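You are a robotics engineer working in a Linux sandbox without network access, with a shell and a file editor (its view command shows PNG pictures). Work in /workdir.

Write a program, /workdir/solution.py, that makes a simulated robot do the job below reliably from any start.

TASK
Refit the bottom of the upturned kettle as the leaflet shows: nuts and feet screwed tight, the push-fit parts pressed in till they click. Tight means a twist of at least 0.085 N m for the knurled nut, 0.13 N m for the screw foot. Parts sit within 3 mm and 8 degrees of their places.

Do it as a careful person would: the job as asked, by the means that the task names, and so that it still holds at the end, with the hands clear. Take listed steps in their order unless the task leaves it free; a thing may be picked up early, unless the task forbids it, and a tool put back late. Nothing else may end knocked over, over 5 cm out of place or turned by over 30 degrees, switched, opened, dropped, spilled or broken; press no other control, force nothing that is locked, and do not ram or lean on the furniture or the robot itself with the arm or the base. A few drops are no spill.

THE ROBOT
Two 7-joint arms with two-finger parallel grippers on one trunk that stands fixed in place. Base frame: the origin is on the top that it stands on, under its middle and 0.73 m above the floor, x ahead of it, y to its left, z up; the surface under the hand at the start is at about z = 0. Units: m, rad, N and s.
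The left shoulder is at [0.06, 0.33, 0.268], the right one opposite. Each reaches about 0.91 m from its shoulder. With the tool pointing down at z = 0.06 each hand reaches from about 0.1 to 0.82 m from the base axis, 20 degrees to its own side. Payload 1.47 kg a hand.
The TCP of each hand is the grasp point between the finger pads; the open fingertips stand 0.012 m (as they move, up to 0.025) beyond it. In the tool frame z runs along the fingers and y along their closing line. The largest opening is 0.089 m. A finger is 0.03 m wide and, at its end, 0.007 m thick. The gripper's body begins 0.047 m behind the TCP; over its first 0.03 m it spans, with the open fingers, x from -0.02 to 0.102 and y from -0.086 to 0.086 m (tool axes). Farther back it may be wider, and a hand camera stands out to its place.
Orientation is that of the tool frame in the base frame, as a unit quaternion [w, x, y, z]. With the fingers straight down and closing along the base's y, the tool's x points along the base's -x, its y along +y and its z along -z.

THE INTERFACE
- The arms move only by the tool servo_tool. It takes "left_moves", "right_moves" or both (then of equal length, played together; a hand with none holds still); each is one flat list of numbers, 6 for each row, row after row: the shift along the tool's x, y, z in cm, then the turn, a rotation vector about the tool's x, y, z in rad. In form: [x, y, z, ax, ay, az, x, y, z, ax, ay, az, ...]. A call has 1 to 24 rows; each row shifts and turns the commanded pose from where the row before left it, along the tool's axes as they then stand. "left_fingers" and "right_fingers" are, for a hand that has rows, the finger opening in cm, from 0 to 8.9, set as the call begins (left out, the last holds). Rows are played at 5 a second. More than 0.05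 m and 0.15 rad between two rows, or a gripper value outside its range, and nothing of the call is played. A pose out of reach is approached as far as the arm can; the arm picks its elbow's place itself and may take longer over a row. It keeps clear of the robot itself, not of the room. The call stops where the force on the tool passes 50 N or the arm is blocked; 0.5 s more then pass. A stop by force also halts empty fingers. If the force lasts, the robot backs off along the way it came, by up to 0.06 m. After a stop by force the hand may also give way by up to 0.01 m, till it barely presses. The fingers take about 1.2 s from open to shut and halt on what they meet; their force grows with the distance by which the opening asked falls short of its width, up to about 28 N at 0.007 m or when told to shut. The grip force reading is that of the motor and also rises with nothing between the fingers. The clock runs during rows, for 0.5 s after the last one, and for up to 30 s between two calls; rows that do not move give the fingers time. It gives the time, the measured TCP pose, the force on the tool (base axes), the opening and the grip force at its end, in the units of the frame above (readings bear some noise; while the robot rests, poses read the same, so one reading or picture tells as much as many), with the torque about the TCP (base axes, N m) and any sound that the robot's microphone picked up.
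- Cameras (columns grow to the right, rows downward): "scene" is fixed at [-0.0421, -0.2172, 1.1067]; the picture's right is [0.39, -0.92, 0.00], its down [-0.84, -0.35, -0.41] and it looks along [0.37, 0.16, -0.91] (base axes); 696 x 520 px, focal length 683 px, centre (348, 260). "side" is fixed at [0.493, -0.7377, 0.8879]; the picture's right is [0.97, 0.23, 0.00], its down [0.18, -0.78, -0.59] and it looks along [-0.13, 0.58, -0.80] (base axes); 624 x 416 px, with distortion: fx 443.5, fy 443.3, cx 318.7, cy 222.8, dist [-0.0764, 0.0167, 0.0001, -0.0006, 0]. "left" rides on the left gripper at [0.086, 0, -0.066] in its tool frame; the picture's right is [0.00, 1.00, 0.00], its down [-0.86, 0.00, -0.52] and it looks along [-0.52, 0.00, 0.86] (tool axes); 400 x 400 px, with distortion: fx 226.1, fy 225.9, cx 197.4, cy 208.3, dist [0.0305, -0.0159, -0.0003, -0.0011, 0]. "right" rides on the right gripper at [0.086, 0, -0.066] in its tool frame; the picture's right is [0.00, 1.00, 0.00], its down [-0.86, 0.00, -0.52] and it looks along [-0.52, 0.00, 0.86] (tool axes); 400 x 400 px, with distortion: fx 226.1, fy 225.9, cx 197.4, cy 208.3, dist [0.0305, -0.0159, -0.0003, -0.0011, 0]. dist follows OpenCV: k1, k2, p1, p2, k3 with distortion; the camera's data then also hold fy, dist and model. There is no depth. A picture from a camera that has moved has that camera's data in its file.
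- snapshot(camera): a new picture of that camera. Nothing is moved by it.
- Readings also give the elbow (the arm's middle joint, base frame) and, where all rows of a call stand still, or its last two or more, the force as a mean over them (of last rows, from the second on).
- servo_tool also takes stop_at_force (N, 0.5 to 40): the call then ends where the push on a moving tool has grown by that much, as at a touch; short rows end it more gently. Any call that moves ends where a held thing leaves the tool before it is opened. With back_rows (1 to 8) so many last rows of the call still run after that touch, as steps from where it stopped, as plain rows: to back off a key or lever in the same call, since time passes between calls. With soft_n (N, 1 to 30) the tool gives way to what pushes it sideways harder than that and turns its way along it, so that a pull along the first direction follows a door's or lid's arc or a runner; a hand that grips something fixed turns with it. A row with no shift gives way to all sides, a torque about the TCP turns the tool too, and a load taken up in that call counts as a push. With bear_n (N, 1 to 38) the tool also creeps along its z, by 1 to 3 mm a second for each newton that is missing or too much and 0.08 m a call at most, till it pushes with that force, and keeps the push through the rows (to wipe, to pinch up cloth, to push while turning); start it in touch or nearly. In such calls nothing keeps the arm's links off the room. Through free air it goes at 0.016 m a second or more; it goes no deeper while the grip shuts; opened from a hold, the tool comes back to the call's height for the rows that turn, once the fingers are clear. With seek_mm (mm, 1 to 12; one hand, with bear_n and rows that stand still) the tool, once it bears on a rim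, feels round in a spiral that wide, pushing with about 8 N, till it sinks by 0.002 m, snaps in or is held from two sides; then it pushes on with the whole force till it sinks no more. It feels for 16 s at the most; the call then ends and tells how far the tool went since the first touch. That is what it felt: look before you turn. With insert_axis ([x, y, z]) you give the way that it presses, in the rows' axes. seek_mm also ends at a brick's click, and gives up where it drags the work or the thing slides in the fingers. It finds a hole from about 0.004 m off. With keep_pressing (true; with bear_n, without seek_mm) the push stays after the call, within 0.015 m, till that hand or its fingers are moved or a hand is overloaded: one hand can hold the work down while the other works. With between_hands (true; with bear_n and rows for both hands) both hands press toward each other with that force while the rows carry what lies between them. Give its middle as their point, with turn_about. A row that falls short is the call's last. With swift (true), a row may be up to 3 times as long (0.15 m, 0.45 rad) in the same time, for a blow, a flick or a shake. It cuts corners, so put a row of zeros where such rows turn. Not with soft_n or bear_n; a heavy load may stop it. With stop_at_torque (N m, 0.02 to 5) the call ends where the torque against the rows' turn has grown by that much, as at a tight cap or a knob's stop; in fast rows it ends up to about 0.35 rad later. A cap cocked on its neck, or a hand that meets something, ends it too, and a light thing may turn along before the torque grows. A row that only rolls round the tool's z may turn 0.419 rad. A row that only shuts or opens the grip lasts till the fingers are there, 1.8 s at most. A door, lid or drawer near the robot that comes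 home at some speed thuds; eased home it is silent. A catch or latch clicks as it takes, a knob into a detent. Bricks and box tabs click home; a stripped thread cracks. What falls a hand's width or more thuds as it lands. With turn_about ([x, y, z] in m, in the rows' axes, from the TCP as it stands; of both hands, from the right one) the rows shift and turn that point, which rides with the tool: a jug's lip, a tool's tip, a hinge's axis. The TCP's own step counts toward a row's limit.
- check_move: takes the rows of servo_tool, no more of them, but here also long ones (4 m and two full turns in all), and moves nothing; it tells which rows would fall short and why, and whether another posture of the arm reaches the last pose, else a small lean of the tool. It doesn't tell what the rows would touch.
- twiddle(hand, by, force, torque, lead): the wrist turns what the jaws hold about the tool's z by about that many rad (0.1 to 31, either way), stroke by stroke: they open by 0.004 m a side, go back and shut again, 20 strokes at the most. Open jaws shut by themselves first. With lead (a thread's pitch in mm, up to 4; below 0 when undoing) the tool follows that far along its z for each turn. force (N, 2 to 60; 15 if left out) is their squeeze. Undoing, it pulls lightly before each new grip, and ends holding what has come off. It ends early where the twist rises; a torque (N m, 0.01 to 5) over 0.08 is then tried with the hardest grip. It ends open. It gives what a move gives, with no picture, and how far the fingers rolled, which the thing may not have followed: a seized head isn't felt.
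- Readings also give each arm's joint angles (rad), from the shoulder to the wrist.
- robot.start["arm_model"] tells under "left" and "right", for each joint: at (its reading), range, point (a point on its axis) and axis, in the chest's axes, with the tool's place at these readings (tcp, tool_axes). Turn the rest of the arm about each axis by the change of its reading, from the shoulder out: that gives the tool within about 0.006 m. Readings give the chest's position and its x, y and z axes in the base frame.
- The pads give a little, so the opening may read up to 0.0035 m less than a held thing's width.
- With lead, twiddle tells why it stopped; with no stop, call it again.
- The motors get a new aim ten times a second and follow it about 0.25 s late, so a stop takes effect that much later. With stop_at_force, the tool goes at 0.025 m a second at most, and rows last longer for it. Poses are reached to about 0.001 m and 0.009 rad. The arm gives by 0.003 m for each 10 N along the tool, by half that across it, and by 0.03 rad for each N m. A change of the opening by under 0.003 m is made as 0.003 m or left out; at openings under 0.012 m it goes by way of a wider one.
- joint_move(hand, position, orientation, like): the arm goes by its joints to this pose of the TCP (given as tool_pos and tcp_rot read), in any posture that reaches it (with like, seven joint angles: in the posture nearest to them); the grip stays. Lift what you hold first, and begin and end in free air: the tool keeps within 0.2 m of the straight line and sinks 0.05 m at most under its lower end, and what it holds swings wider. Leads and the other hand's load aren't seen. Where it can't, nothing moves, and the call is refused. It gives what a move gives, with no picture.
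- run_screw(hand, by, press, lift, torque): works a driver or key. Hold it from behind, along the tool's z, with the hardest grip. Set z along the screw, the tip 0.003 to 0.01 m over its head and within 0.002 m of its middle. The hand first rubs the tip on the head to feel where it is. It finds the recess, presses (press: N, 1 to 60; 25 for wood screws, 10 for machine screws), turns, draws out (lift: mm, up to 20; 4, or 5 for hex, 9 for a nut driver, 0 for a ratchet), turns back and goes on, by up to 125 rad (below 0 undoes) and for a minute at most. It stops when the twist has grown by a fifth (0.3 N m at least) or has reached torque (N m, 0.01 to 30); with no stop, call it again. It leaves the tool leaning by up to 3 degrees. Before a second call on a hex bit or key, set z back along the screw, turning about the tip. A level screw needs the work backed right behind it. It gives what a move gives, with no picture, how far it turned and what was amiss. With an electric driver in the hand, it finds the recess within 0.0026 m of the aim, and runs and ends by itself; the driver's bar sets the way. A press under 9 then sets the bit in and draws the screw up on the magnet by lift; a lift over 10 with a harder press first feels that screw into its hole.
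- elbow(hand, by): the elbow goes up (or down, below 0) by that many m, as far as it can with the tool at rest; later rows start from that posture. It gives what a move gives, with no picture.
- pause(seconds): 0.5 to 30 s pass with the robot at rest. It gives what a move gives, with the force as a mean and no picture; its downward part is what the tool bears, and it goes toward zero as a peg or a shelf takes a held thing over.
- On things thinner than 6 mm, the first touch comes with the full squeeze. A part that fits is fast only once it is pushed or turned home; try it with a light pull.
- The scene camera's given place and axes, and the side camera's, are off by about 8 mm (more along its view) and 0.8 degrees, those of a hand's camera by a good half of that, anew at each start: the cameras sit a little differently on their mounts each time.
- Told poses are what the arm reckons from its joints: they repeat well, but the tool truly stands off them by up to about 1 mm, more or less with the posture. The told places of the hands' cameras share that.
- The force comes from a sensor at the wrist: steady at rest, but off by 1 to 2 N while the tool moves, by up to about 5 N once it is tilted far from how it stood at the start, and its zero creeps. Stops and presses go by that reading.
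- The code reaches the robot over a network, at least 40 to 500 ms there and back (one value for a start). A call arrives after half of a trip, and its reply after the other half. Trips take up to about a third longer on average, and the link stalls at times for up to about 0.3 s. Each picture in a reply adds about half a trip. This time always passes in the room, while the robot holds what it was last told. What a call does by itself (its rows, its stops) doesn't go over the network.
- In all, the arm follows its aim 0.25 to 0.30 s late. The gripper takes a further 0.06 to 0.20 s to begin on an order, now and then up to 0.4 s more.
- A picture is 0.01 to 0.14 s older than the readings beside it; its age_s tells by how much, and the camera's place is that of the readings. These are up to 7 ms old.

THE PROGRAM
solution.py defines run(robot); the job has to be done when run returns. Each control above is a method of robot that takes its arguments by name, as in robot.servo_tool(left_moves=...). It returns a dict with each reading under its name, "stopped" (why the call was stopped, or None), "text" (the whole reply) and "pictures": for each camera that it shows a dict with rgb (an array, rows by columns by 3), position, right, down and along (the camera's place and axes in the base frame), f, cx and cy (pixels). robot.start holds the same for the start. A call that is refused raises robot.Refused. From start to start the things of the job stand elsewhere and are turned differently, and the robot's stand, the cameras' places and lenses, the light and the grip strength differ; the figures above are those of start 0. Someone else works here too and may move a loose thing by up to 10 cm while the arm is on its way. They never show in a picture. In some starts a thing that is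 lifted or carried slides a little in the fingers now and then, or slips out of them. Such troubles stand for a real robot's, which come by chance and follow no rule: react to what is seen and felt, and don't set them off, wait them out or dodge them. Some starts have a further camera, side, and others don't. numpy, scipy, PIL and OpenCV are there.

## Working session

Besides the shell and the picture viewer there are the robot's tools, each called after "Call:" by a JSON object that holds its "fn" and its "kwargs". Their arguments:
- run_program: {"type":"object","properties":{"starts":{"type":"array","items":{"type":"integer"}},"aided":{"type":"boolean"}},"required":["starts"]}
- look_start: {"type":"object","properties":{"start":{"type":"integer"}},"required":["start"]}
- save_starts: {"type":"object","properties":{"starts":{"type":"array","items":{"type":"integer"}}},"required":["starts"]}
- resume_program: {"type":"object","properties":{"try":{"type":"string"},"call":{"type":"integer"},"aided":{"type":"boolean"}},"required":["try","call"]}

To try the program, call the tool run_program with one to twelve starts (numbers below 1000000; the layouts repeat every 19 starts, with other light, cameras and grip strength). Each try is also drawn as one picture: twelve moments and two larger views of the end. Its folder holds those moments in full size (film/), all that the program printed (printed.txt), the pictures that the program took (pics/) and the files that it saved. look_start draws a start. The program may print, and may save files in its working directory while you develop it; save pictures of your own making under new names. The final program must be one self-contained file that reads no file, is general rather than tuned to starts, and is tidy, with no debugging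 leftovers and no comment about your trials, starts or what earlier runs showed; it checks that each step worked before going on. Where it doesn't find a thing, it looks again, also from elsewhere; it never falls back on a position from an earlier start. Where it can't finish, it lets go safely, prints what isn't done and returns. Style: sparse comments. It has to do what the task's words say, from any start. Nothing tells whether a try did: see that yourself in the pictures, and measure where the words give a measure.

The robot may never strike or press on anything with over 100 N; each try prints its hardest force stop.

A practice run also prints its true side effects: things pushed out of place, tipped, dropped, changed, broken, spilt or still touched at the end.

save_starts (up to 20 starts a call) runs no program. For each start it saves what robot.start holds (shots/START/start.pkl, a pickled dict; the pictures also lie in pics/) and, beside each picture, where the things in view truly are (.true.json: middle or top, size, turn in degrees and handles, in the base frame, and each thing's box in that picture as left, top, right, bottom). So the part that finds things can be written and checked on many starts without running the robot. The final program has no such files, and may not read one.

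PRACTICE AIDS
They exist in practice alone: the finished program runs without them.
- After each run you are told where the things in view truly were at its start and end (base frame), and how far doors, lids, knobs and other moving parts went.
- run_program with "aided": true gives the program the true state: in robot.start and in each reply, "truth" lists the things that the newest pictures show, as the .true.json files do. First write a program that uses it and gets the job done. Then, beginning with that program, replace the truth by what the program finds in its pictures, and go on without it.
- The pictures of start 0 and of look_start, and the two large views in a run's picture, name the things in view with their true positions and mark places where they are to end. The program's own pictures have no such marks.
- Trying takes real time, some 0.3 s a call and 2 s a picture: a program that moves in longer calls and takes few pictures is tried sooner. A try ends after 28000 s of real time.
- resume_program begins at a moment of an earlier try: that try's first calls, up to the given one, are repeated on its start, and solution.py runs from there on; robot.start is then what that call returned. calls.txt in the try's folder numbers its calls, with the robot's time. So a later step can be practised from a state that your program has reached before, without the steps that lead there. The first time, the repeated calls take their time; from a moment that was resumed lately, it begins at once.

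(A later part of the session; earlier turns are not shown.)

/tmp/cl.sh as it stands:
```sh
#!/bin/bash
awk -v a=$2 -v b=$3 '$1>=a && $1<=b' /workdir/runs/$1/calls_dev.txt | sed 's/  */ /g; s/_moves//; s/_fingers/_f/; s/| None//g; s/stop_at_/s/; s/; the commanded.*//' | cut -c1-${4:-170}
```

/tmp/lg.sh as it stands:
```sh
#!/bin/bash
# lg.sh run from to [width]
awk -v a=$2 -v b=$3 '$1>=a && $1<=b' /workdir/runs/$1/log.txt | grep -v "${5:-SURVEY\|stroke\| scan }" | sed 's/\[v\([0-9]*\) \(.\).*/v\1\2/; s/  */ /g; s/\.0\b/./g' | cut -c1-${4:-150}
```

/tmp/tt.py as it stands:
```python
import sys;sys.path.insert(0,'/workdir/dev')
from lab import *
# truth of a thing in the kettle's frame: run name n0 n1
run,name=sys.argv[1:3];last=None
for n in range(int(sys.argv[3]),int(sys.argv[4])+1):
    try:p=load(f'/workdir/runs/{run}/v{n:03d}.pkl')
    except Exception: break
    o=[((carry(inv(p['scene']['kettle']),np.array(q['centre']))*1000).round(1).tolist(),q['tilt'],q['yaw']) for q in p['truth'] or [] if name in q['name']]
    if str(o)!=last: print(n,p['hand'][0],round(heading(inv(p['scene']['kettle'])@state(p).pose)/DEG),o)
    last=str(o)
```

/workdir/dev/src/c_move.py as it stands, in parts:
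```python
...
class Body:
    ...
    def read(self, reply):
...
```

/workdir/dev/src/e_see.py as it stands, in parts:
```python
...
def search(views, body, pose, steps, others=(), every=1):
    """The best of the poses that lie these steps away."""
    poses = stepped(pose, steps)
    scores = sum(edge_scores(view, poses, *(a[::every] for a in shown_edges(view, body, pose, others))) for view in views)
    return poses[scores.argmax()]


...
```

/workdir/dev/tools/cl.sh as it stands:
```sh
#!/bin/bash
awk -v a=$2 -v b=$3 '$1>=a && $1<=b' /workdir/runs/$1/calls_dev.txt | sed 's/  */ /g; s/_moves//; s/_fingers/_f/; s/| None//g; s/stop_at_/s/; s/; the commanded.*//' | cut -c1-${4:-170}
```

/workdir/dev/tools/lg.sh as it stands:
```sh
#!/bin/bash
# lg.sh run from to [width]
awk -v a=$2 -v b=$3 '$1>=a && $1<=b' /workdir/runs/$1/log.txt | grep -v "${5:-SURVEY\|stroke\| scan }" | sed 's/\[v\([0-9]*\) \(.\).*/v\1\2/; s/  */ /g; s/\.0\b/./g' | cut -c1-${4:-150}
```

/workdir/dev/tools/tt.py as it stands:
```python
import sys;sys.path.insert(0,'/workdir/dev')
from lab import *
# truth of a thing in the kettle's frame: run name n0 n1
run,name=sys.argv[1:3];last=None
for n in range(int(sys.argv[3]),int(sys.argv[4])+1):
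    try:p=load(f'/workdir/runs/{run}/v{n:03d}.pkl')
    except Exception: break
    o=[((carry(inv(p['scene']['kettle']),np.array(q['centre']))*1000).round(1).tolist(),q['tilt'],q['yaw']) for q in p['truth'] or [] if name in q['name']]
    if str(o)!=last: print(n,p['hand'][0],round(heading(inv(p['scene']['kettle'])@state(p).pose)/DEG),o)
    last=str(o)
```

View /tmp/a.png

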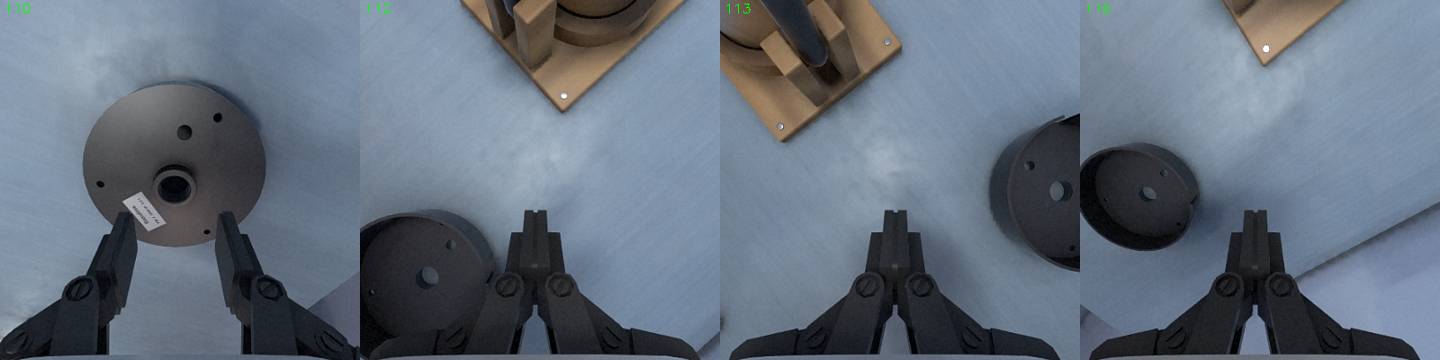

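```bash
cd /workdir && ls runs | grep -E "^03[3-9]|^04" | tr '\n' ' '; echo; grep -H -E "TROUBLE" runs/03[5-9]*/log.txt runs/040*/log.txt | grep -v "held thing left" | sed 's/runs\///; s/\/log.txt://; s/  */ /g; s/TROUBLE //' | cut -c1-100; python3 - <<'E'
import glob,re,collections
W=collections.defaultdict(list)
for f in sorted(glob.glob('/workdir/runs/03[4-9]*/log.txt')+glob.glob('/workdir/runs/040*/log.txt')):
    last=None
    for l in open(f):
        m=re.search(r' plan (.*) (left|right) cost .* lean (\d+) (final)?',l)
        if m: last=(m[1],bool(m[4]))
        m=re.search(r'pick width (\S+) of (\S+)',l)
        if m and last: W[last+(float(m[2]),)].append(round(float(m[1])-float(m[2]),1))
for k,v in sorted(W.items()):
    v=sorted(v);print(k,len(v),v[:3],v[len(v)//2],v[-3:])
E
```

```text
033_start0 033_start1 033_start6 034_start14 034_start17 034_start18 034_start3 034_start7 034_start8 035_start10 035_start11 035_start12 035_start13 035_start15 035_start16 035_start2 035_start4 035_start5 035_start7 035_start8 035_start9 036_start4 037_start38 037_start39 037_start40 037_start41 037_start42 037_start44 037_start45 037_start46 037_start50 037_start52 037_start55 037_start56 039_start45 039_start46 039_start55 039_start62 039_start63 039_start67 039_start69 039_start73 040_start76 040_start78 040_start79 040_start80 040_start81 040_start83 040_start84 040_start85 040_start87 040_start89 040_start92 040_start93 
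035_start10 642.0 465 the fingers did not close on the knurled nut
035_start11 1148.2 841 the fingers did not close on the coupler seal
035_start13 297.1 179 the fingers did not close on the blue link
035_start16 188.5 116 the fingers did not close on the thermal cut-out
035_start2 1252.8 888 the switch arm slipped out
035_start4 172.6 85 the fingers did not close on the ceramic spacer
035_start4 634.3 441 the pilot light slipped out
035_start5 237.3 143 the fingers did not close on the thermal cut-out
035_start7 1486.1 1042 the switch arm does not come right
035_start7 1642.3 1155 the switch arm does not come right
035_start7 1801.9 1264 the switch arm does not come right
035_start7 1956.7 1371 the switch arm does not come right
035_start7 2117.6 1480 the switch arm does not come right
035_start9 1372.8 948 the bottom cover slipped out
039_start45 943.1 495 the pilot light does not come right
039_start46 2345.9 1407 the vent cap does not go onto its seat
039_start62 857.2 607 stopped (left hand): the force on the tool passed its limit at 72 N (the readi
039_start62 859.5 608 stopped (left hand): the force on the tool passed its limit at 62 N (the readi
039_start62 862.1 609 stopped (left hand): the force on the tool passed its limit at 80 N (the readi
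039_start62 864.8 610 stopped (left hand): the force on the tool passed its limit at 80 N (the readi
039_start62 867.4 611 stopped (left hand): the force on the tool passed its limit at 128 N (the read
039_start62 870.3 612 stopped (left hand): the force on the tool passed its limit at 61 N (the readi
039_start63 867.7 615 stopped (left hand): the force on the tool passed its limit at 186 N (the read
039_start63 870.1 616 stopped (left hand): the force on the tool passed its limit at 65 N (the readi
039_start63 872.5 617 stopped (left hand): the force on the tool passed its limit at 76 N (the readi
039_start63 874.8 618 stopped (left hand): the force on the tool passed its limit at 81 N (the readi
039_start63 877.3 619 stopped (left hand): the force on the tool passed its limit at 84 N (the readi
039_start63 880.0 620 stopped (left hand): the force on the tool passed its limit at 75 N (the readi
039_start67 1026.1 582 the kettle is not where it was
039_start67 1070.3 607 the kettle is not where it was
039_start67 1113.1 632 the kettle is not where it was
039_start67 1156.1 657 the kettle is not where it was
039_start67 1200.9 684 the kettle is not where it was
039_start67 1245.3 707 the kettle is not where it was
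039_start69 1201.1 782 the coupler seal slipped out
039_start69 1299.2 831 no free way for the right arm
039_start69 1316.3 840 stopped (right hand): the force on the tool passed its limit at 50 N (the rea
039_start69 1358.1 860 no free way for the left arm
039_start69 1390.0 878 no free way for the left arm
039_start69 1420.2 896 stopped (left hand): the force on the tool passed its limit at 50 N (the read
039_start73 837.5 560 stopped (left hand): the force on the tool passed its limit at 128 N (the read
039_start73 839.5 561 stopped (left hand): the force on the tool passed its limit at 50 N (the readi
039_start73 841.5 562 stopped (left hand): the force on the tool passed its limit at 50 N (the readi
039_start73 860.8 576 the fingers met something on the way to the coupler seal
039_start73 888.0 597 the kettle is not where it was
039_start73 897.0 599 stopped (left hand): the force on the tool passed its limit at 114 N (the read
040_start76 1222.1 851 the coupler seal slipped out
040_start78 294.5 173 the blue link slipped out
040_start79 372.4 187 the thermal cut-out does not go onto its seat
040_start79 630.1 367 the red link slipped out
040_start79 1759.0 1144 the switch arm does not go onto its seat
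040_start80 1868.9 1102 the screw foot does not go onto its seat
040_start80 2095.5 1225 the fingers did not close on the screw foot
040_start80 2326.3 1329 the screw foot does not go onto its seat
040_start80 2445.4 1383 the screw foot slipped out
040_start83 142.5 62 the fingers did not close on the ceramic spacer
040_start83 1741.1 1064 the bottom cover slipped out
040_start84 208.9 101 the fingers did not close on the ceramic spacer
040_start84 641.5 389 the pilot light slipped out
040_start84 1677.4 1059 the bottom cover stays too high
040_start84 2214.8 1356 the switch paddle slipped out
040_start84 2249.6 1377 the switch paddle slipped out
040_start85 131.8 57 the fingers did not close on the ceramic spacer
040_start89 369.9 238 the red link slipped out
040_start89 420.0 264 the red link slipped out
040_start89 1446.2 1001 the bottom cover slipped out
040_start92 1456.4 997 the bottom cover stays too high
('blue link', False, 12.0) 7 [-0.1, -0.1, 0.0] 0.0 [0.0, 0.1, 2.1]
('blue link', False, 14.0) 32 [-0.1, -0.1, -0.1] 0.0 [0.1, 0.1, 0.5]
('blue link', False, 23.0) 13 [-0.3, -0.3, -0.3] -0.1 [0.1, 0.1, 0.2]
('blue link', True, 12.0) 33 [-12.0, -0.1, -0.1] 0.0 [0.1, 0.1, 2.1]
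('bottom cover', True, 35.6) 30 [-0.9, -0.9, -0.9] -0.8 [0.4, 0.5, 0.5]
('ceramic spacer', False, 12.0) 10 [-12.0, -0.8, -0.8] 0.0 [0.0, 0.0, 0.1]
('ceramic spacer', True, 12.0) 78 [-12.0, -12.0, -12.0] -0.4 [0.1, 0.1, 0.2]
('coupler seal', False, 31.0) 5 [-11.1, -10.6, -10.5] -10.5 [-10.5, -9.9, -9.5]
('coupler seal', True, 31.0) 46 [-13.8, -13.8, -11.4] -9.4 [-9.0, -8.9, -8.6]
('kettle control', True, 21.8) 34 [-0.3, -0.2, -0.2] 0.2 [0.3, 0.3, 0.3]
('knurled nut', False, 14.0) 13 [-1.3, -1.1, -0.9] -0.4 [0.0, 0.0, 0.0]
('knurled nut', True, 14.0) 69 [-14.0, -1.3, -1.3] -0.4 [0.1, 0.1, 0.1]
('pilot light', False, 12.0) 52 [-0.5, -0.5, -0.5] -0.4 [0.1, 0.1, 0.1]
('pilot light', False, 22.5) 5 [1.5, 1.5, 1.6] 1.6 [1.6, 1.9, 2.3]
('pilot light', True, 12.0) 35 [-0.5, -0.5, -0.5] -0.3 [0.1, 0.1, 0.1]
('red link', False, 12.0) 1 [0.0] 0.0 [0.0]
('red link', False, 14.0) 36 [-0.1, -0.1, -0.1] 0.0 [0.1, 0.1, 0.5]
('red link', False, 23.0) 16 [-0.4, -0.3, -0.3] 0.1 [0.2, 0.2, 0.3]
('red link', True, 14.0) 32 [-0.1, -0.1, -0.1] 0.0 [0.1, 0.4, 0.5]
('screw foot', False, 18.6) 21 [-18.6, -1.1, -1.0] -0.7 [0.1, 0.2, 0.3]
('screw foot', True, 18.6) 77 [-1.1, -1.1, -1.1] -0.1 [0.3, 3.0, 3.4]
('steam pipe', False, 12.0) 10 [-0.8, -0.8, -0.5] -0.4 [0.0, 0.0, 0.1]
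('steam pipe', True, 12.0) 32 [-0.8, -0.8, -0.8] -0.4 [0.1, 0.1, 0.1]
('switch arm', False, 19.0) 11 [-0.3, -0.2, -0.2] -0.1 [0.2, 0.2, 0.3]
('switch arm', False, 72.0) 39 [-0.1, -0.1, -0.1] 0.0 [0.4, 0.4, 0.5]
('switch arm', True, 10.0) 27 [-0.1, -0.1, -0.1] 0.0 [0.1, 0.1, 0.1]
('switch paddle', False, 11.7) 1 [0.3] 0.3 [0.3]
('switch paddle', False, 20.0) 5 [-0.1, 0.0, 0.0] 0.0 [0.0, 0.1, 0.4]
('switch paddle', True, 20.0) 25 [-0.1, -0.1, -0.1] 0.0 [0.1, 0.1, 0.1]
('thermal cut-out', True, 17.6) 35 [-17.6, -17.6, -0.1] 0.0 [0.1, 0.1, 0.1]
('vent cap', False, 16.0) 6 [-0.5, -0.4, -0.4] -0.3 [-0.3, -0.3, 0.1]
('vent cap', True, 16.0) 25 [-0.5, -0.5, -0.4] -0.4 [-0.3, -0.3, -0.3]
```

```bash
cd /workdir && cat dev/src/e_see.py | sed -n 1,251p; grep -n "def spot_cover" -A32 dev/src/f_find.py
```

```text
# ---------------------------------------------------------------- matching shapes to pictures

def hand_solids(arm):
    gap, tip = arm.opening / 2 / MM, fingertip(arm.opening) / MM
    prisms = []
    for s in (-1, 1):
        prisms += [slab(31, 7.5, tip - 14, tip, 0, s * (gap + 3.8)), slab(32, 15, tip - 42, tip - 11, 0, s * (gap + 7.6)),
                   slab(36, 34, -50, tip - 32, 0, s * (gap + 19)), slab(40, 50, -75, -25, 0, s * (gap + 25))]
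    return [(arm.pose, shape(*prisms, slab(76, 100, -60, -47)))]


class View:
    """A picture with its camera; lens corrects the told place of the camera."""

    def __init__(self, picture, lens=np.eye(4), screens=()):
        self.told = at(*picture["position"])
        self.told[:3, :3] = Rotation.from_matrix(np.array([picture["right"], picture["down"], picture["along"]]).T).as_matrix()
        self.pose = self.told @ lens
        self.focus = np.array([picture["f"], picture.get("fy", picture["f"])])
        self.centre = np.array([picture["cx"], picture["cy"]])
        self.dist = np.array(picture.get("dist", np.zeros(5)), float)
        self.screens = list(screens)
        self.rgb = picture["rgb"].astype(np.float32)
        self.limits = np.array(self.rgb.shape[1::-1])
        self.soft = cv2.GaussianBlur(np.sqrt(self.rgb + 12) * 20, (0, 0), 0.7)
        self.slopes = np.dstack([cv2.Sobel(self.soft, cv2.CV_32F, 1 - k, k, scale=1 / 8) for k in (0, 1)])

    def pixels(self, local):
        z = np.maximum(local[..., 2], 1e-3)
        x, y = local[..., 0] / z, local[..., 1] / z
        k1, k2, p1, p2, k3 = self.dist
        r = np.minimum(x * x + y * y, 2.0)
        g = 1 + r * (k1 + r * (k2 + r * k3))
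        return np.stack([x * g + 2 * p1 * x * y + p2 * (r + 2 * x * x), y * g + p1 * (r + 2 * y * y) + 2 * p2 * x * y], -1) * self.focus + self.centre

    def project(self, points):
        return self.pixels(carry(inv(self.pose), points))

    def holds(self, pixels, border=4):
        return ((pixels > border) & (pixels < self.limits - 1 - border)).all(-1)

    def rays(self, pixels):
        K = np.array([[self.focus[0], 0, self.centre[0]], [0, self.focus[1], self.centre[1]], [0, 0, 1]])
        flat = cv2.undistortPoints(np.array(pixels, float).reshape(-1, 1, 2), K, self.dist)[:, 0]
        rays = np.c_[flat, np.ones(len(flat))] @ self.pose[:3, :3].T
        return rays / size(rays)[:, None]

    def on_level(self, pixels, z):
        rays = self.rays(pixels)
        return self.pose[:3, 3] + rays * (z - self.pose[2, 3]) / np.minimum(rays[:, 2:], -0.05)

    def shadow(self, solids, margin=0):
        """The pixels that solids cover."""
        mask = np.zeros(self.rgb.shape[:2], np.uint8)
        for pose, body in solids:
            back = inv(self.pose) @ pose
            for prism in body[body[:, 7] == 0]:
                rim = outline(prism, min(max(prism[2:4]) / 4, 0.02))[0]
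                heights = np.linspace(*prism[5:7], 2 + int((prism[6] - prism[5]) / 0.02))
                local = carry(back, np.vstack([np.c_[rim, np.full(len(rim), z)] for z in heights]))
                local = local[local[:, 2] > 0.3 * size(local)]
                if len(local) > 2:
                    cv2.fillConvexPoly(mask, cv2.convexHull(np.int32(16 * self.pixels(local))), 1, shift=4)
        return cv2.dilate(mask, np.ones((2 * margin + 1,) * 2, np.uint8)) > 0

    def sees(self, points, solids=()):
        eye = self.pose[:3, 3]
        seen = self.holds(self.project(points))
        for pose, body in [*self.screens, *solids]:
            back = inv(pose)
            seen[seen] = ~blocked(body, carry(back, points[seen]), carry(back, eye))
        return seen


def blocked(body, points, eye):
    """Whether a shape stands between points and the eye."""
    way = eye - points
    way /= size(way)[:, None]
    low, high = bounds(body)
    with np.errstate(divide="ignore", invalid="ignore"):
        a, b = (low - points) / way, (high - points) / way
    t, end = np.maximum(np.minimum(a, b).max(1), 0.7 * MM), np.maximum(a, b).min(1)
    hit = np.zeros(len(points), bool)
    for _ in range(40):
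        live = np.flatnonzero((t < end) & ~hit)
        if not len(live):
            break
        d = depth(body, points[live] + way[live] * t[live, None])
        hit[live] = d < -0.05 * MM
        t[live] += np.maximum(d, 0.7 * MM)
    return hit


def sample(image, pixels, how=cv2.INTER_LINEAR):
    flat = pixels.reshape(-1, 2).astype(np.float32)
    count = len(flat)
    grid = np.resize(flat, (count // 1000 + 1, min(count + 1, 1000), 2)) if count else np.zeros((1, 1, 2), np.float32)
    out = cv2.remap(image, grid, None, how, borderMode=cv2.BORDER_REPLICATE)
    return out.reshape((-1,) + image.shape[2:])[:count].reshape(pixels.shape[:-1] + image.shape[2:])


def outline(prism, spacing):
    x, y, hx, hy, r = prism[:5]
    points, normals = [], []
    for i, corner in enumerate(np.array([(1, 1), (-1, 1), (-1, -1), (1, -1)]) * (hx - r, hy - r)):
        count = max(int(round(r * np.pi / 2 / spacing)), 3 if hx == hy == r else 0)
        angle = (i + (np.arange(count) + 0.5) / max(count, 1)) * np.pi / 2
        out = np.c_[np.cos(angle), np.sin(angle)]
        side = np.round([np.cos((i + 1) * np.pi / 2), np.sin((i + 1) * np.pi / 2)])
        run = corner * (2 * np.abs(side) - 2)
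        count = int(np.ceil(size(run) / spacing))
        points += [corner + out * r, corner + side * r + run * ((np.arange(count) + 0.5) / max(count, 1))[:, None]]
        normals += [out, np.tile(side, (count, 1))]
    return np.vstack(points) + (x, y), np.vstack(normals)


def edges(body, eye, spacing):
    """Points and directions of the rims and flanks of a shape that show from the eye."""
    points, along = [], []
    for prism in body:
        x, y, hx, hy, r, z0, z1, cut = prism
        step = spacing * (1 + min(hx, hy) / 0.04)
        rim, out = outline(prism, step)
        for z in {z0, z1, *([h for h in body[body[:, 7] == 0, 5:7].ravel() if z0 < h < z1] if cut else [])}:
            points.append(np.c_[rim, np.full(len(rim), z)])
            along.append(np.c_[-out[:, 1], out[:, 0], np.zeros(len(rim))])
        corners = np.array([(x + a * (hx - r), y + b * (hy - r)) for a in (-1, 1) for b in (-1, 1)]) - eye[:2]
        if cut or size(corners).min() <= r:
            continue
        middle = np.arctan2(y - eye[1], x - eye[0])
        angle, half = wrap(np.arctan2(corners[:, 1], corners[:, 0]) - middle), np.arcsin(r / size(corners))
        heights = np.arange(z0 + step / 2, z1, step)
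        for s in (-1, 1):
            j = np.argmax(s * angle + half)
            a = middle + angle[j] + s * half[j]
            flank = eye[:2] + size(corners[j]) * np.cos(half[j]) * np.array([np.cos(a), np.sin(a)])
            points.append(np.c_[np.tile(flank, (len(heights), 1)), heights])
            along.append(np.tile(UP, (len(heights), 1)))
    points, along = np.vstack(points), np.vstack(along)
    keep = np.abs(depth(body, points)) < 0.06 * MM
    keep[keep] = ~blocked(body, points[keep], eye)
    return points[keep], along[keep]


def shown_edges(view, body, pose, others=()):
    eye = carry(inv(pose), view.pose[:3, 3])
    points, along = edges(body, eye, 2.2 * size(eye) / view.focus[0])
    seen = view.sees(carry(pose, points), others)
    return points[seen], along[seen]


def across(view, pose, points, along):
    """Pixels of edge points and the directions across the edges there."""
    pixels = view.project(carry(pose, points))
    run = view.project(carry(pose, points + along * 1e-4)) - pixels
    return pixels, run[..., ::-1] * (1, -1) / (size(run)[..., None] + 1e-9)


def edge_scores(view, poses, points, along):
    """How well the edges of a shape show in the picture, from 0 to 1, for each pose."""
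    if not len(points):
        return np.zeros(len(poses))
    pixels, normals = across(view, poses, points, along)
    slopes = np.stack([sample(view.slopes[..., k:k + 3], pixels) for k in (0, 3)], -1)
    strong = size((slopes * normals[..., None, :]).sum(-1))
    wrong = size((slopes * normals[..., None, ::-1] * (1, -1)).sum(-1))
    net = np.maximum(strong - wrong, 0) * view.holds(pixels)
    return (net / (net + 8)).mean(-1)


def nearest_edges(view, pixels, normals, reach):
    steps = np.arange(-reach - 1, reach + 1.01, 0.5)
    line = pixels[:, None] + normals[:, None] * steps[:, None]
    side = normals[:, None, ::-1] * (1, -1)
    profile = sum(sample(view.soft, line + k * side, cv2.INTER_CUBIC) for k in (-1, 0, 1)) / 3
    slope, steps = size(profile[:, 2:] - profile[:, :-2]), steps[1:-1]
    peaks = slope[:, 1:-1] * ((slope[:, 1:-1] >= slope[:, 2:]) & (slope[:, 1:-1] >= slope[:, :-2]))
    i, j = np.arange(len(pixels)), (peaks * np.exp(-1.4 * (steps[1:-1] / reach) ** 2)).argmax(1) + 1
    a, b, c = slope[i, j - 1], slope[i, j], slope[i, j + 1]
    offset = steps[j] + 0.25 * np.clip((a - c) / np.minimum(a - 2 * b + c, -1e-6), -1, 1)
    return offset, np.clip((peaks[i, j - 1] - 2.5) / 18, 0, 1)


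def nudged(pose, step):
    """Shifts a pose and turns it about its own origin, both along the base's axes."""
    out = spin(*step[3:]) @ pose
    out[:3, 3] = pose[:3, 3] + step[:3]
    return out


FLAT = np.array([(1, 0, 0, 0, 0, 0), (0, 1, 0, 0, 0, 0), (0, 0, 0, 0, 0, 1)], float)


def refine(views, body, pose, freedom=FLAT, others=(), reaches=(3, 2, 1.5, 1.5), lens=None):
    """Fits a pose to the edges in pictures. Returns it, the share of edges that agree, and the lens if one is fitted too."""
    scale = np.where(size(freedom[:, :3]) > 0.5, 1e-4, 1e-4 / size(np.subtract(*bounds(body))) * 2)
    agree = 0.0
    for count, reach in enumerate(reaches):
        if count % 2 == 0:
            shown = [shown_edges(view, body, pose, others) for view in views]
        rows, errors, weights = [], [], []
        for view, (points, along) in zip(views, shown):
            pixels, normals = across(view, pose, points, along)
            offset, weight = nearest_edges(view, pixels, normals, reach)
            tried = [inv(view.pose) @ nudged(pose, step) for step in freedom * scale[:, None]]
            if lens is not None:
                tried += [inv(view.pose @ frame(step[:3], step[3:])) @ pose for step in LENS_STEPS]
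            rows.append(((view.pixels(carry(np.array(tried), points)) - pixels) * normals).sum(-1).T)
            errors.append(offset)
            weights.append(weight)
        J, error, weight = np.vstack(rows), np.concatenate(errors), np.concatenate(weights)
        if len(error) < 8:
            return pose, 0.0, lens
        step = np.zeros(J.shape[1])
        for width in (reach / 2, reach / 3, 0.5, 0.4):
            left = error - J @ step
            w = weight / (1 + (left / width) ** 2)
            step = np.linalg.solve(J.T @ (J * w[:, None]) + 2e-3 * np.eye(len(step)), J.T @ (w * error))
        agree = np.mean((np.abs(error - J @ step) < 0.8) * np.minimum(3 * weight, 1))
        pose = nudged(pose, (step[:len(scale)] * scale) @ freedom)
        if lens is not None:
            change = step[len(scale):] @ LENS_STEPS
            lens = lens @ frame(change[:3], change[3:])
            for view in views:
                view.pose = view.told @ lens
    return pose, agree, lens


LENS_STEPS = np.diag([1e-4] * 3 + [5e-4] * 3)


def stepped(pose, steps):
    poses = np.tile(pose, (len(steps), 1, 1))
    poses[:, :3, :3] = Rotation.from_rotvec(steps[:, 3:]).as_matrix() @ pose[:3, :3]
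    poses[:, :3, 3] += steps[:, :3]
    return poses


def search(views, body, pose, steps, others=(), every=1):
    """The best of the poses that lie these steps away."""
    poses = stepped(pose, steps)
    scores = sum(edge_scores(view, poses, *(a[::every] for a in shown_edges(view, body, pose, others))) for view in views)
    return poses[scores.argmax()]


def grid(freedom, *spans):
    """All steps of (extent, spacing) along each freedom."""
    ranges = [np.arange(-round(extent / step), round(extent / step) + 1) * step for extent, step in spans]
    return np.array(list(itertools.product(*ranges))) @ freedom[:len(spans)]
74:def spot_cover(view, clear):
75-    """The cover's pose on the table, and how well it fits."""
76-    cells = level_cells(at(*view.on_level(view.centre, 0)[0]), 0.34, 0.34, 0.035)
77-    middle, distinct = spot_circle(view, cells, 0.0733, sample(np.float32(clear), view.project(cells)))
78-    pose = at(*middle[:2])
79-    if distinct < 0.22:
80-        return pose, 0.0
81-    sight = np.arctan2(*(middle - view.pose[:3, 3])[1::-1])
82-    ways = np.c_[at(yaw=sight)[:2, :2].T, np.zeros((2, 4))]
83-    pose = search([view], COVER.body[:1], pose, grid(ways, (0.048, 0.002), (0.008, 0.002)))
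84-    pose = refine([view], COVER.body[:1], pose, FLAT[:2])[0]
85-    points, along = shown_edges(view, COVER.body[[1, 4, 5, 6, 7]] * (1, 1, 1, 1, 1, 0, 0, 0) + (0, 0, 0, 0, 0, 0.035, 0.0351, 0), pose)
86-    poses = stepped(pose, grid(FLAT[::-1], (np.pi, 0.02), (0.001, 0.001), (0.001, 0.001)))
87-    pose = poses[edge_scores(view, poses, points, along).argmax()]
88-    return refine([view], COVER.body, pose)[:2]
89-
90-
91-def spot_leaflet(views, masks):
92-    """The pose of the leaflet's lower edge: its face covers most of what is less blue than the table."""
93-    maps = []
94-    for view, clear in zip(views, masks):
95-        warmth = np.log(cv2.GaussianBlur(view.rgb, (0, 0), 1.5) + 6) @ np.float32([0.15, 0.85, -1])
96-        maps.append(np.float32(np.clip((warmth - np.percentile(warmth[:240], 35)) / 0.05 - 1.6, -1, 1) * clear))
97-    pose = at(0.55)
98-    for count, spans in (9, [(0.3, 0.03), (0.5, 0.03), (1.3, 0.1)]), (24, [(0.035, 0.007), (0.035, 0.007), (0.1, 0.025)]):
99-        shares = (np.arange(count) + 0.5) / count
100-        face = np.array([(0, 0.43 * (y - 0.5), 0.305 * z) for y in shares for z in shares])
101-        poses, scores = stepped(pose, grid(FLAT, *spans)), 0
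102-        for view, warm in zip(views, maps):
103-            seen = inv(view.pose) @ poses @ LEAFLET_LEAN
104-            local = carry(seen, face)
105-            pixels = view.pixels(local)
106-            area = np.abs((seen[:, :3, 0] * seen[:, :3, 3]).sum(1, keepdims=True)) / np.maximum(local[..., 2], 0.25) ** 3
```

```bash
cd /workdir && /tmp/lg.sh 040_start84 1630 1740 130 "scan\|kettle\|draw\|plan"; /tmp/cl.sh 040_start84 1655 1672 150;  python3 /tmp/tt.py 040_start84 cover 125 145; echo; /tmp/lg.sh 040_start92 1420 1520 130 "scan\|kettle\|draw\|plan"; /tmp/cl.sh 040_start92 1438 1450 150
```

```text
 1630.8 1034 v117l
 1639.9 1040 pick width 36.1 of 35.6 off [0.38 0.29 0.45]
 1641.1 1042 v118l
 1648.8 1047 v119l
 1648.8 1047 in hand [3.15 0.46 0. ] [ 0. 1.6 -1.8] 0.5
 1653. 1050 over [ 0.14 0.28 17.95]
 1654.2 1051 down [-0.06 0.08 17.15] limit 7.
 1666.8 1052 STOPPED stopped in row 3 (left hand): it sank and bears again, or is held from two sides; the commanded pose is now t
 1666.8 1052 SEEK [-1.36 0.78 4.05] : it sank and bears again, or is held from
 1668.7 1054 laid [-1.36 0.68 4.05] 0
 1677.4 1059 TROUBLE the bottom cover stays too high
 1687.8 1065 v120l
 1687.8 1065 put [320. 400. 22.] drop 0. lean 1 2.59
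 1697.2 1072 STEP bottom cover
 1699.7 1075 v121l
 1705.5 1078 pick width 36.1 of 35.6 off [-0.16 -0. 0.25]
 1706.7 1080 v122l
 1715.3 1085 v123l
 1715.3 1085 in hand [-0.53 0.31 0. ] [-0. -0.7 -0. ] 0.67
 1720.7 1089 over [ 1.00e-02 -2.90e-01 1.83e+01]
 1723.3 1090 down [ 0.21 -0.19 -0. ] limit 7.
 1725.1 1092 laid [ 0.11 -0.09 -0. ] 0
 1730.9 1098 v124l
 1730.9 1098 STEP screw foot
 1737.7 1103 v125l
 1737.7 1103 decide 2 False [(1.19, 'screw foot', [0., 0., 1.]), (1.06, 'screw foot', [0., 0., -1.]), (0.85, 'screw foot', [0., 1.
 1666.8 1052 servo l p [343.8 -16.4 219.6] w 36.1 g 27.8 F [ 0.5 0.2 -0.3] M [-0.03 0.2 0. ] {'bear_n': 6, 'seek_mm': 2, 'left': 3} | stopped in row 3
 1667.8 1053 servo l p [343.8 -16.5 219.6] w 36.1 g 27.5 F [-0.6 1.7 3. ] M [0. 0.21 0.02] {'left': 1}  
 1668.7 1054 servo l p [343.8 -16.5 219.6] w 36.1 g 28.5 F [-1.3 2.3 4.8] M [0.04 0.2 0.02] {'left': 1}  
 1669.6 1055 servo l p [343.8 -16.5 219.6] w 36.1 g 28.5 F [-0.2 1.1 1.6] M [-0.03 0.14 0.03] {'left': 1}  
 1671.3 1056 servo l p [342.9 -16.4 222.1] w 36.1 g 27.6 F [ 1. 0.6 -1.5] M [-0.05 0.2 0. ] {'left': 5}  
125 l -45 [([-0.3, -0.3, 22.3], 0, -135.0)]
128 l 90 [([-0.3, 0.4, 22.3], 0, -135.0)]
129 l 169 [([1.0, 0.8, 22.3], 0, -135.0)]
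130 l 136 [([0.2, 0.1, 22.3], 0, -135.0)]
136 l 90 [([0.2, -0.4, 22.3], 0, -135.0)]
137 l 141 [([0.3, -0.1, 22.3], 0, -135.0)]
138 l 121 [([0.1, -0.8, 22.3], 0, -135.0)]
144 l 30 [([-0.1, -1.2, 22.3], 0, -135.0)]
145 l 70 [([0.8, -0.5, 22.3], 0, -136.0)]

 1421.7 973 v102r
 1431.1 979 pick width 34.8 of 35.6 off [ 0.28 -0.3 0.65]
 1432.3 981 v103r
 1439.8 986 v104r
 1439.8 986 in hand [-0.63 0.21 0. ] [ 0. -4.2 0.4] 0.53
 1442.9 988 over [ 0.1 -0.15 17.94]
 1445.1 989 down [ 0.9 -0.25 2.94] limit 7.
 1446.9 991 laid [ 0.6 -0.15 2.74] 0
 1456.4 997 TROUBLE the bottom cover stays too high
 1467.1 1004 v105r
 1467.1 1004 put [ 360. -540. 22.] drop 0. lean 4 0.51
 1477. 1011 STEP bottom cover
 1479.5 1014 v106r
 1488.3 1020 pick width 34.8 of 35.6 off [-0.5 0.42 0.75]
 1489.5 1022 v107r
 1495.4 1027 v108r
 1495.4 1027 in hand [-0.25 0.27 -0. ] [-0. 0.5 -0.1] 0.79
 1501.9 1032 over [ 0.07 0.65 17.9 ]
 1504.2 1033 down [0.47 0.45 0.6 ] limit 7.
 1506.1 1035 laid [-0.13 0.15 0.2 ] 0
 1511. 1040 v109r
 1511. 1040 STEP screw foot
 1518.2 1045 v110r
 1518.2 1045 decide 1 False [(1.1, 'screw foot', [0., 0., -1.]), (1.06, 'screw foot', [0., 0., 1.]), (0.93, 'screw foot', [0., 1.,
 1438.7 984 joint r p [454.9 -69.7 275.3] w 34.8 g 27.6 F [-0.6 0. -0.6] M [-0.01 -0.1 -0.03] {}  
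 1439.8 985 pause r p [455.1 -70. 275.5] w 34.8 g 27.0 F [-0.6 0.1 -0.6] M [-0.03 -0.1 -0.03] {'seconds': 0.5}  
 1441.8 987 servo r p [453.1 -69.1 233. ] w 34.8 g 27.6 F [-0.7 0.1 -0.4] M [-0.03 -0.1 -0.03] {'right': 4}  
 1442.9 988 pause r p [453.2 -69.1 233.2] w 34.8 g 27.7 F [-0.7 0.2 -0.6] M [-0.03 -0.11 -0.03] {'seconds': 0.5}  
 1445.1 989 servo r p [454. -69.2 218.2] w 34.8 g 27.7 F [-0.3 0.4 0.1] M [-0.06 -0.14 -0.01] {'sforce': 4, 'right': 7} | stopped in row 7 (right hand
 1446.0 990 servo r p [453.7 -69.1 218. ] w 34.8 g 27.5 F [-0.2 -0.9 3.3] M [-0.07 -0.13 -0.04] {'right': 1}  
 1446.9 991 servo r p [453.7 -69.1 218. ] w 34.8 g 28.1 F [-1.1 0.4 4.7] M [-0.09 -0.12 -0.07] {'right': 1}  
 1447.8 992 servo r p [453.7 -69.1 218. ] w 34.8 g 27.5 F [-1.3 -0.5 2.6] M [-0.04 -0.2 -0.06] {'right': 1}  
 1448.8 993 servo r p [453.7 -69.1 218. ] w 34.8 g 27.5 F [-0.6 -0.1 1.1] M [-0.03 -0.17 -0.02] {'right': 1}  
```

```bash
cd /workdir && python3 dev/tools/seeks.py '040_*' | cut -c1-200 | head -40; cat dev/tools/sl.py | head -30
```

```text
040:84 bottom cover v119 d17.1 S(-1.4,0.8)4.0 l4.0 T
040:92 bottom cover v104 d2.9 l2.7 T
040:76 ceramic spacer v26 d22.7 S(-0.1,0.3)0.5 l0.5
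040:79 ceramic spacer v29 d12.4 S(0.3,-0.5)0.7 l0.6
040:79 ceramic spacer v34 d12.1 S(0.0,-0.2)0.8 l0.8
040:80 ceramic spacer v30 d22.6 S(0.0,0.3)-0.3 l-0.4
040:84 ceramic spacer v28 d12.6 S(-0.8,1.3)1.3 l1.3
040:87 ceramic spacer v20 d22.7 S(0.2,0.5)-0.2 l-0.2
040:84 kettle control v79 d10.4 S(-0.5,-0.3)-0.8 l-0.9
040:83 knurled nut v98 d5.6 S(-0.8,0.6)3.4
040:78 pilot light v66 d5.5 S(0.8,1.0)5.1 c1:-1.1
040:80 pilot light v76 d6.3 S(1.7,0.1)5.0 c1:0.1
040:81 pilot light v60 d4.9 S(1.5,-0.3)3.4 c1:-1.4
040:84 pilot light v74 d5.2 S(1.9,-1.4)4.5 c1:-1.2
040:85 pilot light v67 d5.3 S(1.6,0.2)4.4 c1:-2.7
040:87 pilot light v68 d5.3 S(1.9,-0.9)3.7 c1:0.7
040:89 pilot light v74 d5.7 S(1.1,-0.4)3.6 c1:-1.2
040:76 screw foot v115 d8.2 S(-2.5,0.2)4.9
040:78 screw foot v117 d7.5 S(1.2,0.9)4.8
040:78 screw foot v125 d7.7 S(-2.2,-0.6)4.8
040:79 screw foot v149 d8.0 S(0.8,0.3)5.2
040:79 screw foot v159 d9.0 S(-1.4,-0.8)4.2
040:79 screw foot v167 d9.0 S(-1.4,-0.7)4.8
040:80 screw foot v131 d9.2 S(1.8,1.2)9.2 S(-0.4,1.8)9.0 S(0.1,2.6)9.2 T
040:80 screw foot v155 d9.3 S(0.9,0.5)8.9 S(-0.5,1.2)7.4 S(0.7,1.5)8.1 T
040:80 screw foot v160 d9.3 S(0.1,-0.7)9.0 S(-1.6,1.7)8.4 S(0.2,9.0)2.8 T
040:83 screw foot v130 d7.8 S(0.4,-1.2)5.0
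040:85 screw foot v132 d8.5 S(-3.2,-0.4)5.0
040:92 screw foot v126 d7.4 S(-0.6,0.2)4.9
040:93 screw foot v119 d7.9 S(-0.2,0.3)4.6
040:79 switch arm v132 d5.6 S(-0.1,-1.4)4.0 S(-0.5,0.5)3.9 S(-4.7,-1.8)3.8 T
040:79 thermal cut-out v39 d1.7 S(-0.1,0.2)1.6 S(-4.8,1.1)1.9 S(-5.4,1.4)2.2 T
040:79 vent cap v179 d4.7 S(-0.1,-0.2)4.6 c1:3.4
ceramic spacer 24 [-0.2  0.   0.7 19.6 22.7]
thermal cut-out 13 [-0.7 -0.7 -0.4  0.3  1.7]
blue link 12 [0.4 0.5 0.7 1.4 1.6]
red link 12 [-0.1  0.3  0.5  0.9  1.1]
steam pipe 12 [-1.  -0.7  2.   4.7  8.7]
pilot light 12 [4.1 4.2 5.2 5.7 6.3]
kettle control 12 [-0.8 -0.8 -0.6 -0.5 10.4]
import sys;sys.path.insert(0,'/workdir/dev')
from lab import *
import re
out=[]
for f in sorted(glob.glob('/workdir/runs/03[345]_start*')):
    run=f.split('/')[-1];L=open(f+'/log.txt').read().split('\n');on=False;down=False
    for l in L:
        if 'STEP coupler seal' in l: on=True
        if 'STEP switch' in l: on=False
        if on and ' down [' in l: down=True
        m=re.search(r'\[v(\d+)',l)
        if on and down and m:
            n=int(m.group(1));out.append((run,n));b,v=replay(run,n)
            q=[q for q in v.truth if 'seal' in q['name']]
            print(run,n,[(((np.array(x['centre'])-b.kettle[:3,3])*1000).round(1),x['tilt'],x['size'] if 'size' in x else '') for x in q]);break
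print(out)
open('/tmp/sl.txt','w').write(str(out))
```

```bash
cd /workdir && python3 - <<'E'
import glob,re
for d in sorted(glob.glob('/workdir/runs/03[3-5]*')+glob.glob('/workdir/runs/040*')+glob.glob('/workdir/runs/039_start[45]*')):
    try:L=open(d+'/log.txt').read().split('\n');C=open(d+'/calls_dev.txt').read().split('\n')
    except: continue
    tp=0
    for i,l in enumerate(L):
        if ' pick width' in l: tp=float(l.split()[0])
        if 'slipped out' in l:
            t=float(l.split()[0]);c=[x for x in C if x and float(x.split()[0])<=t];c0=[x for x in C if x and float(x.split()[0])<=tp][-1]
            c=[x for x in c if 'left the tool' in x and float(x.split()[0])>tp] or c
            name=l.split('TROUBLE the ')[1].replace(' slipped out','')
            nxt=[x for x in L[i:] if ' plan '+name in x][:1]
            f=lambda x:re.search(r'p (\[.*?\])',x)[1]
            print(d[-11:],name,'dt %.1f'%(float(c[-1].split()[0])-tp),f(c0),'->',f(c[-1]),'found',re.sub(' +',' ',' '.join(re.findall(r'\[.*?\]',nxt[0])[-2:])) if nxt else None)
E
```

```text
/033_start1 blue link dt 3.7 [393.6 330.2  31.6] -> [393.4 330.5  81.2] found [399.7 319.1 11.5] [ 0. 0. -1.]
/034_start8 pilot light dt 6.3 [617.6 127.1  28.3] -> [566.3  78.5  92.9] found [463.9 280.5 11.2] [0. 0. 1.]
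/035_start2 switch arm dt 6.1 [387.6 329.   23.6] -> [454.1 270.4 128.1] found [417.9 260.3 5. ] [ 0. -1. 0.]
/035_start4 pilot light dt 6.8 [283.8 323.   29.7] -> [516.3 -48.8 359.4] found [ 572. -133.1 6. ] [0. 1. 0.]
/035_start9 bottom cover dt 4.7 [ 491.2 -340.3   61.5] -> [ 511.1 -287.6  166.4] found [ 509.9 -284.2 22. ] [0. 0. 1.]
040_start76 coupler seal dt 2.2 [ 182.9 -409.    30.9] -> [ 183.1 -408.8   72.8] found [ 178.9 -406.8 5.3] [0. 0. 1.]
040_start78 blue link dt 12.3 [283.7  81.6  31. ] -> [240.7  44.9  78.7] found [248.5 -26.3 11.5] [0. 0. 1.]
040_start79 red link dt 8.0 [473.6 259.7  31.4] -> [536.5 187.6 309.9] found [619.6 -27.9 6. ] [0. 1. 0.]
040_start80 screw foot dt 91.0 [436.8 257.5  27.9] -> [351.7 -44.9 223.4] found None
040_start83 bottom cover dt 4.9 [ 473.5 -342.5   60.3] -> [ 440.7 -369.2  259.2] found [ 472.8 -382.1 22. ] [0. 0. 1.]
040_start84 pilot light dt 6.5 [620.3 124.1  29.5] -> [556.7 321.1 116.7] found [638.7 248. 6. ] [0. 1. 0.]
040_start84 switch paddle dt 5.2 [505.9 226.9  27.6] -> [469.9  78.1 230.2] found [427.8 135.6 5.8] [0. 0. 1.]
040_start84 switch paddle dt 10.0 [444.8 141.6  29. ] -> [431.1 110.9 147.1] found [382.6 97.7 10. ] [0. 1. 0.]
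040_start89 red link dt 7.8 [426.3 165.9  32. ] -> [436.8 162.   93.5] found [429. 164.1 11.5] [ 0. 0. -1.]
040_start89 red link dt 11.1 [420.5 178.4  31.3] -> [420.5 164.6 118.9] found [456. 197.1 6. ] [0. 1. 0.]
040_start89 bottom cover dt 4.9 [ 538.5 -401.1   62. ] -> [ 504.  -237.   289.2] found None
```

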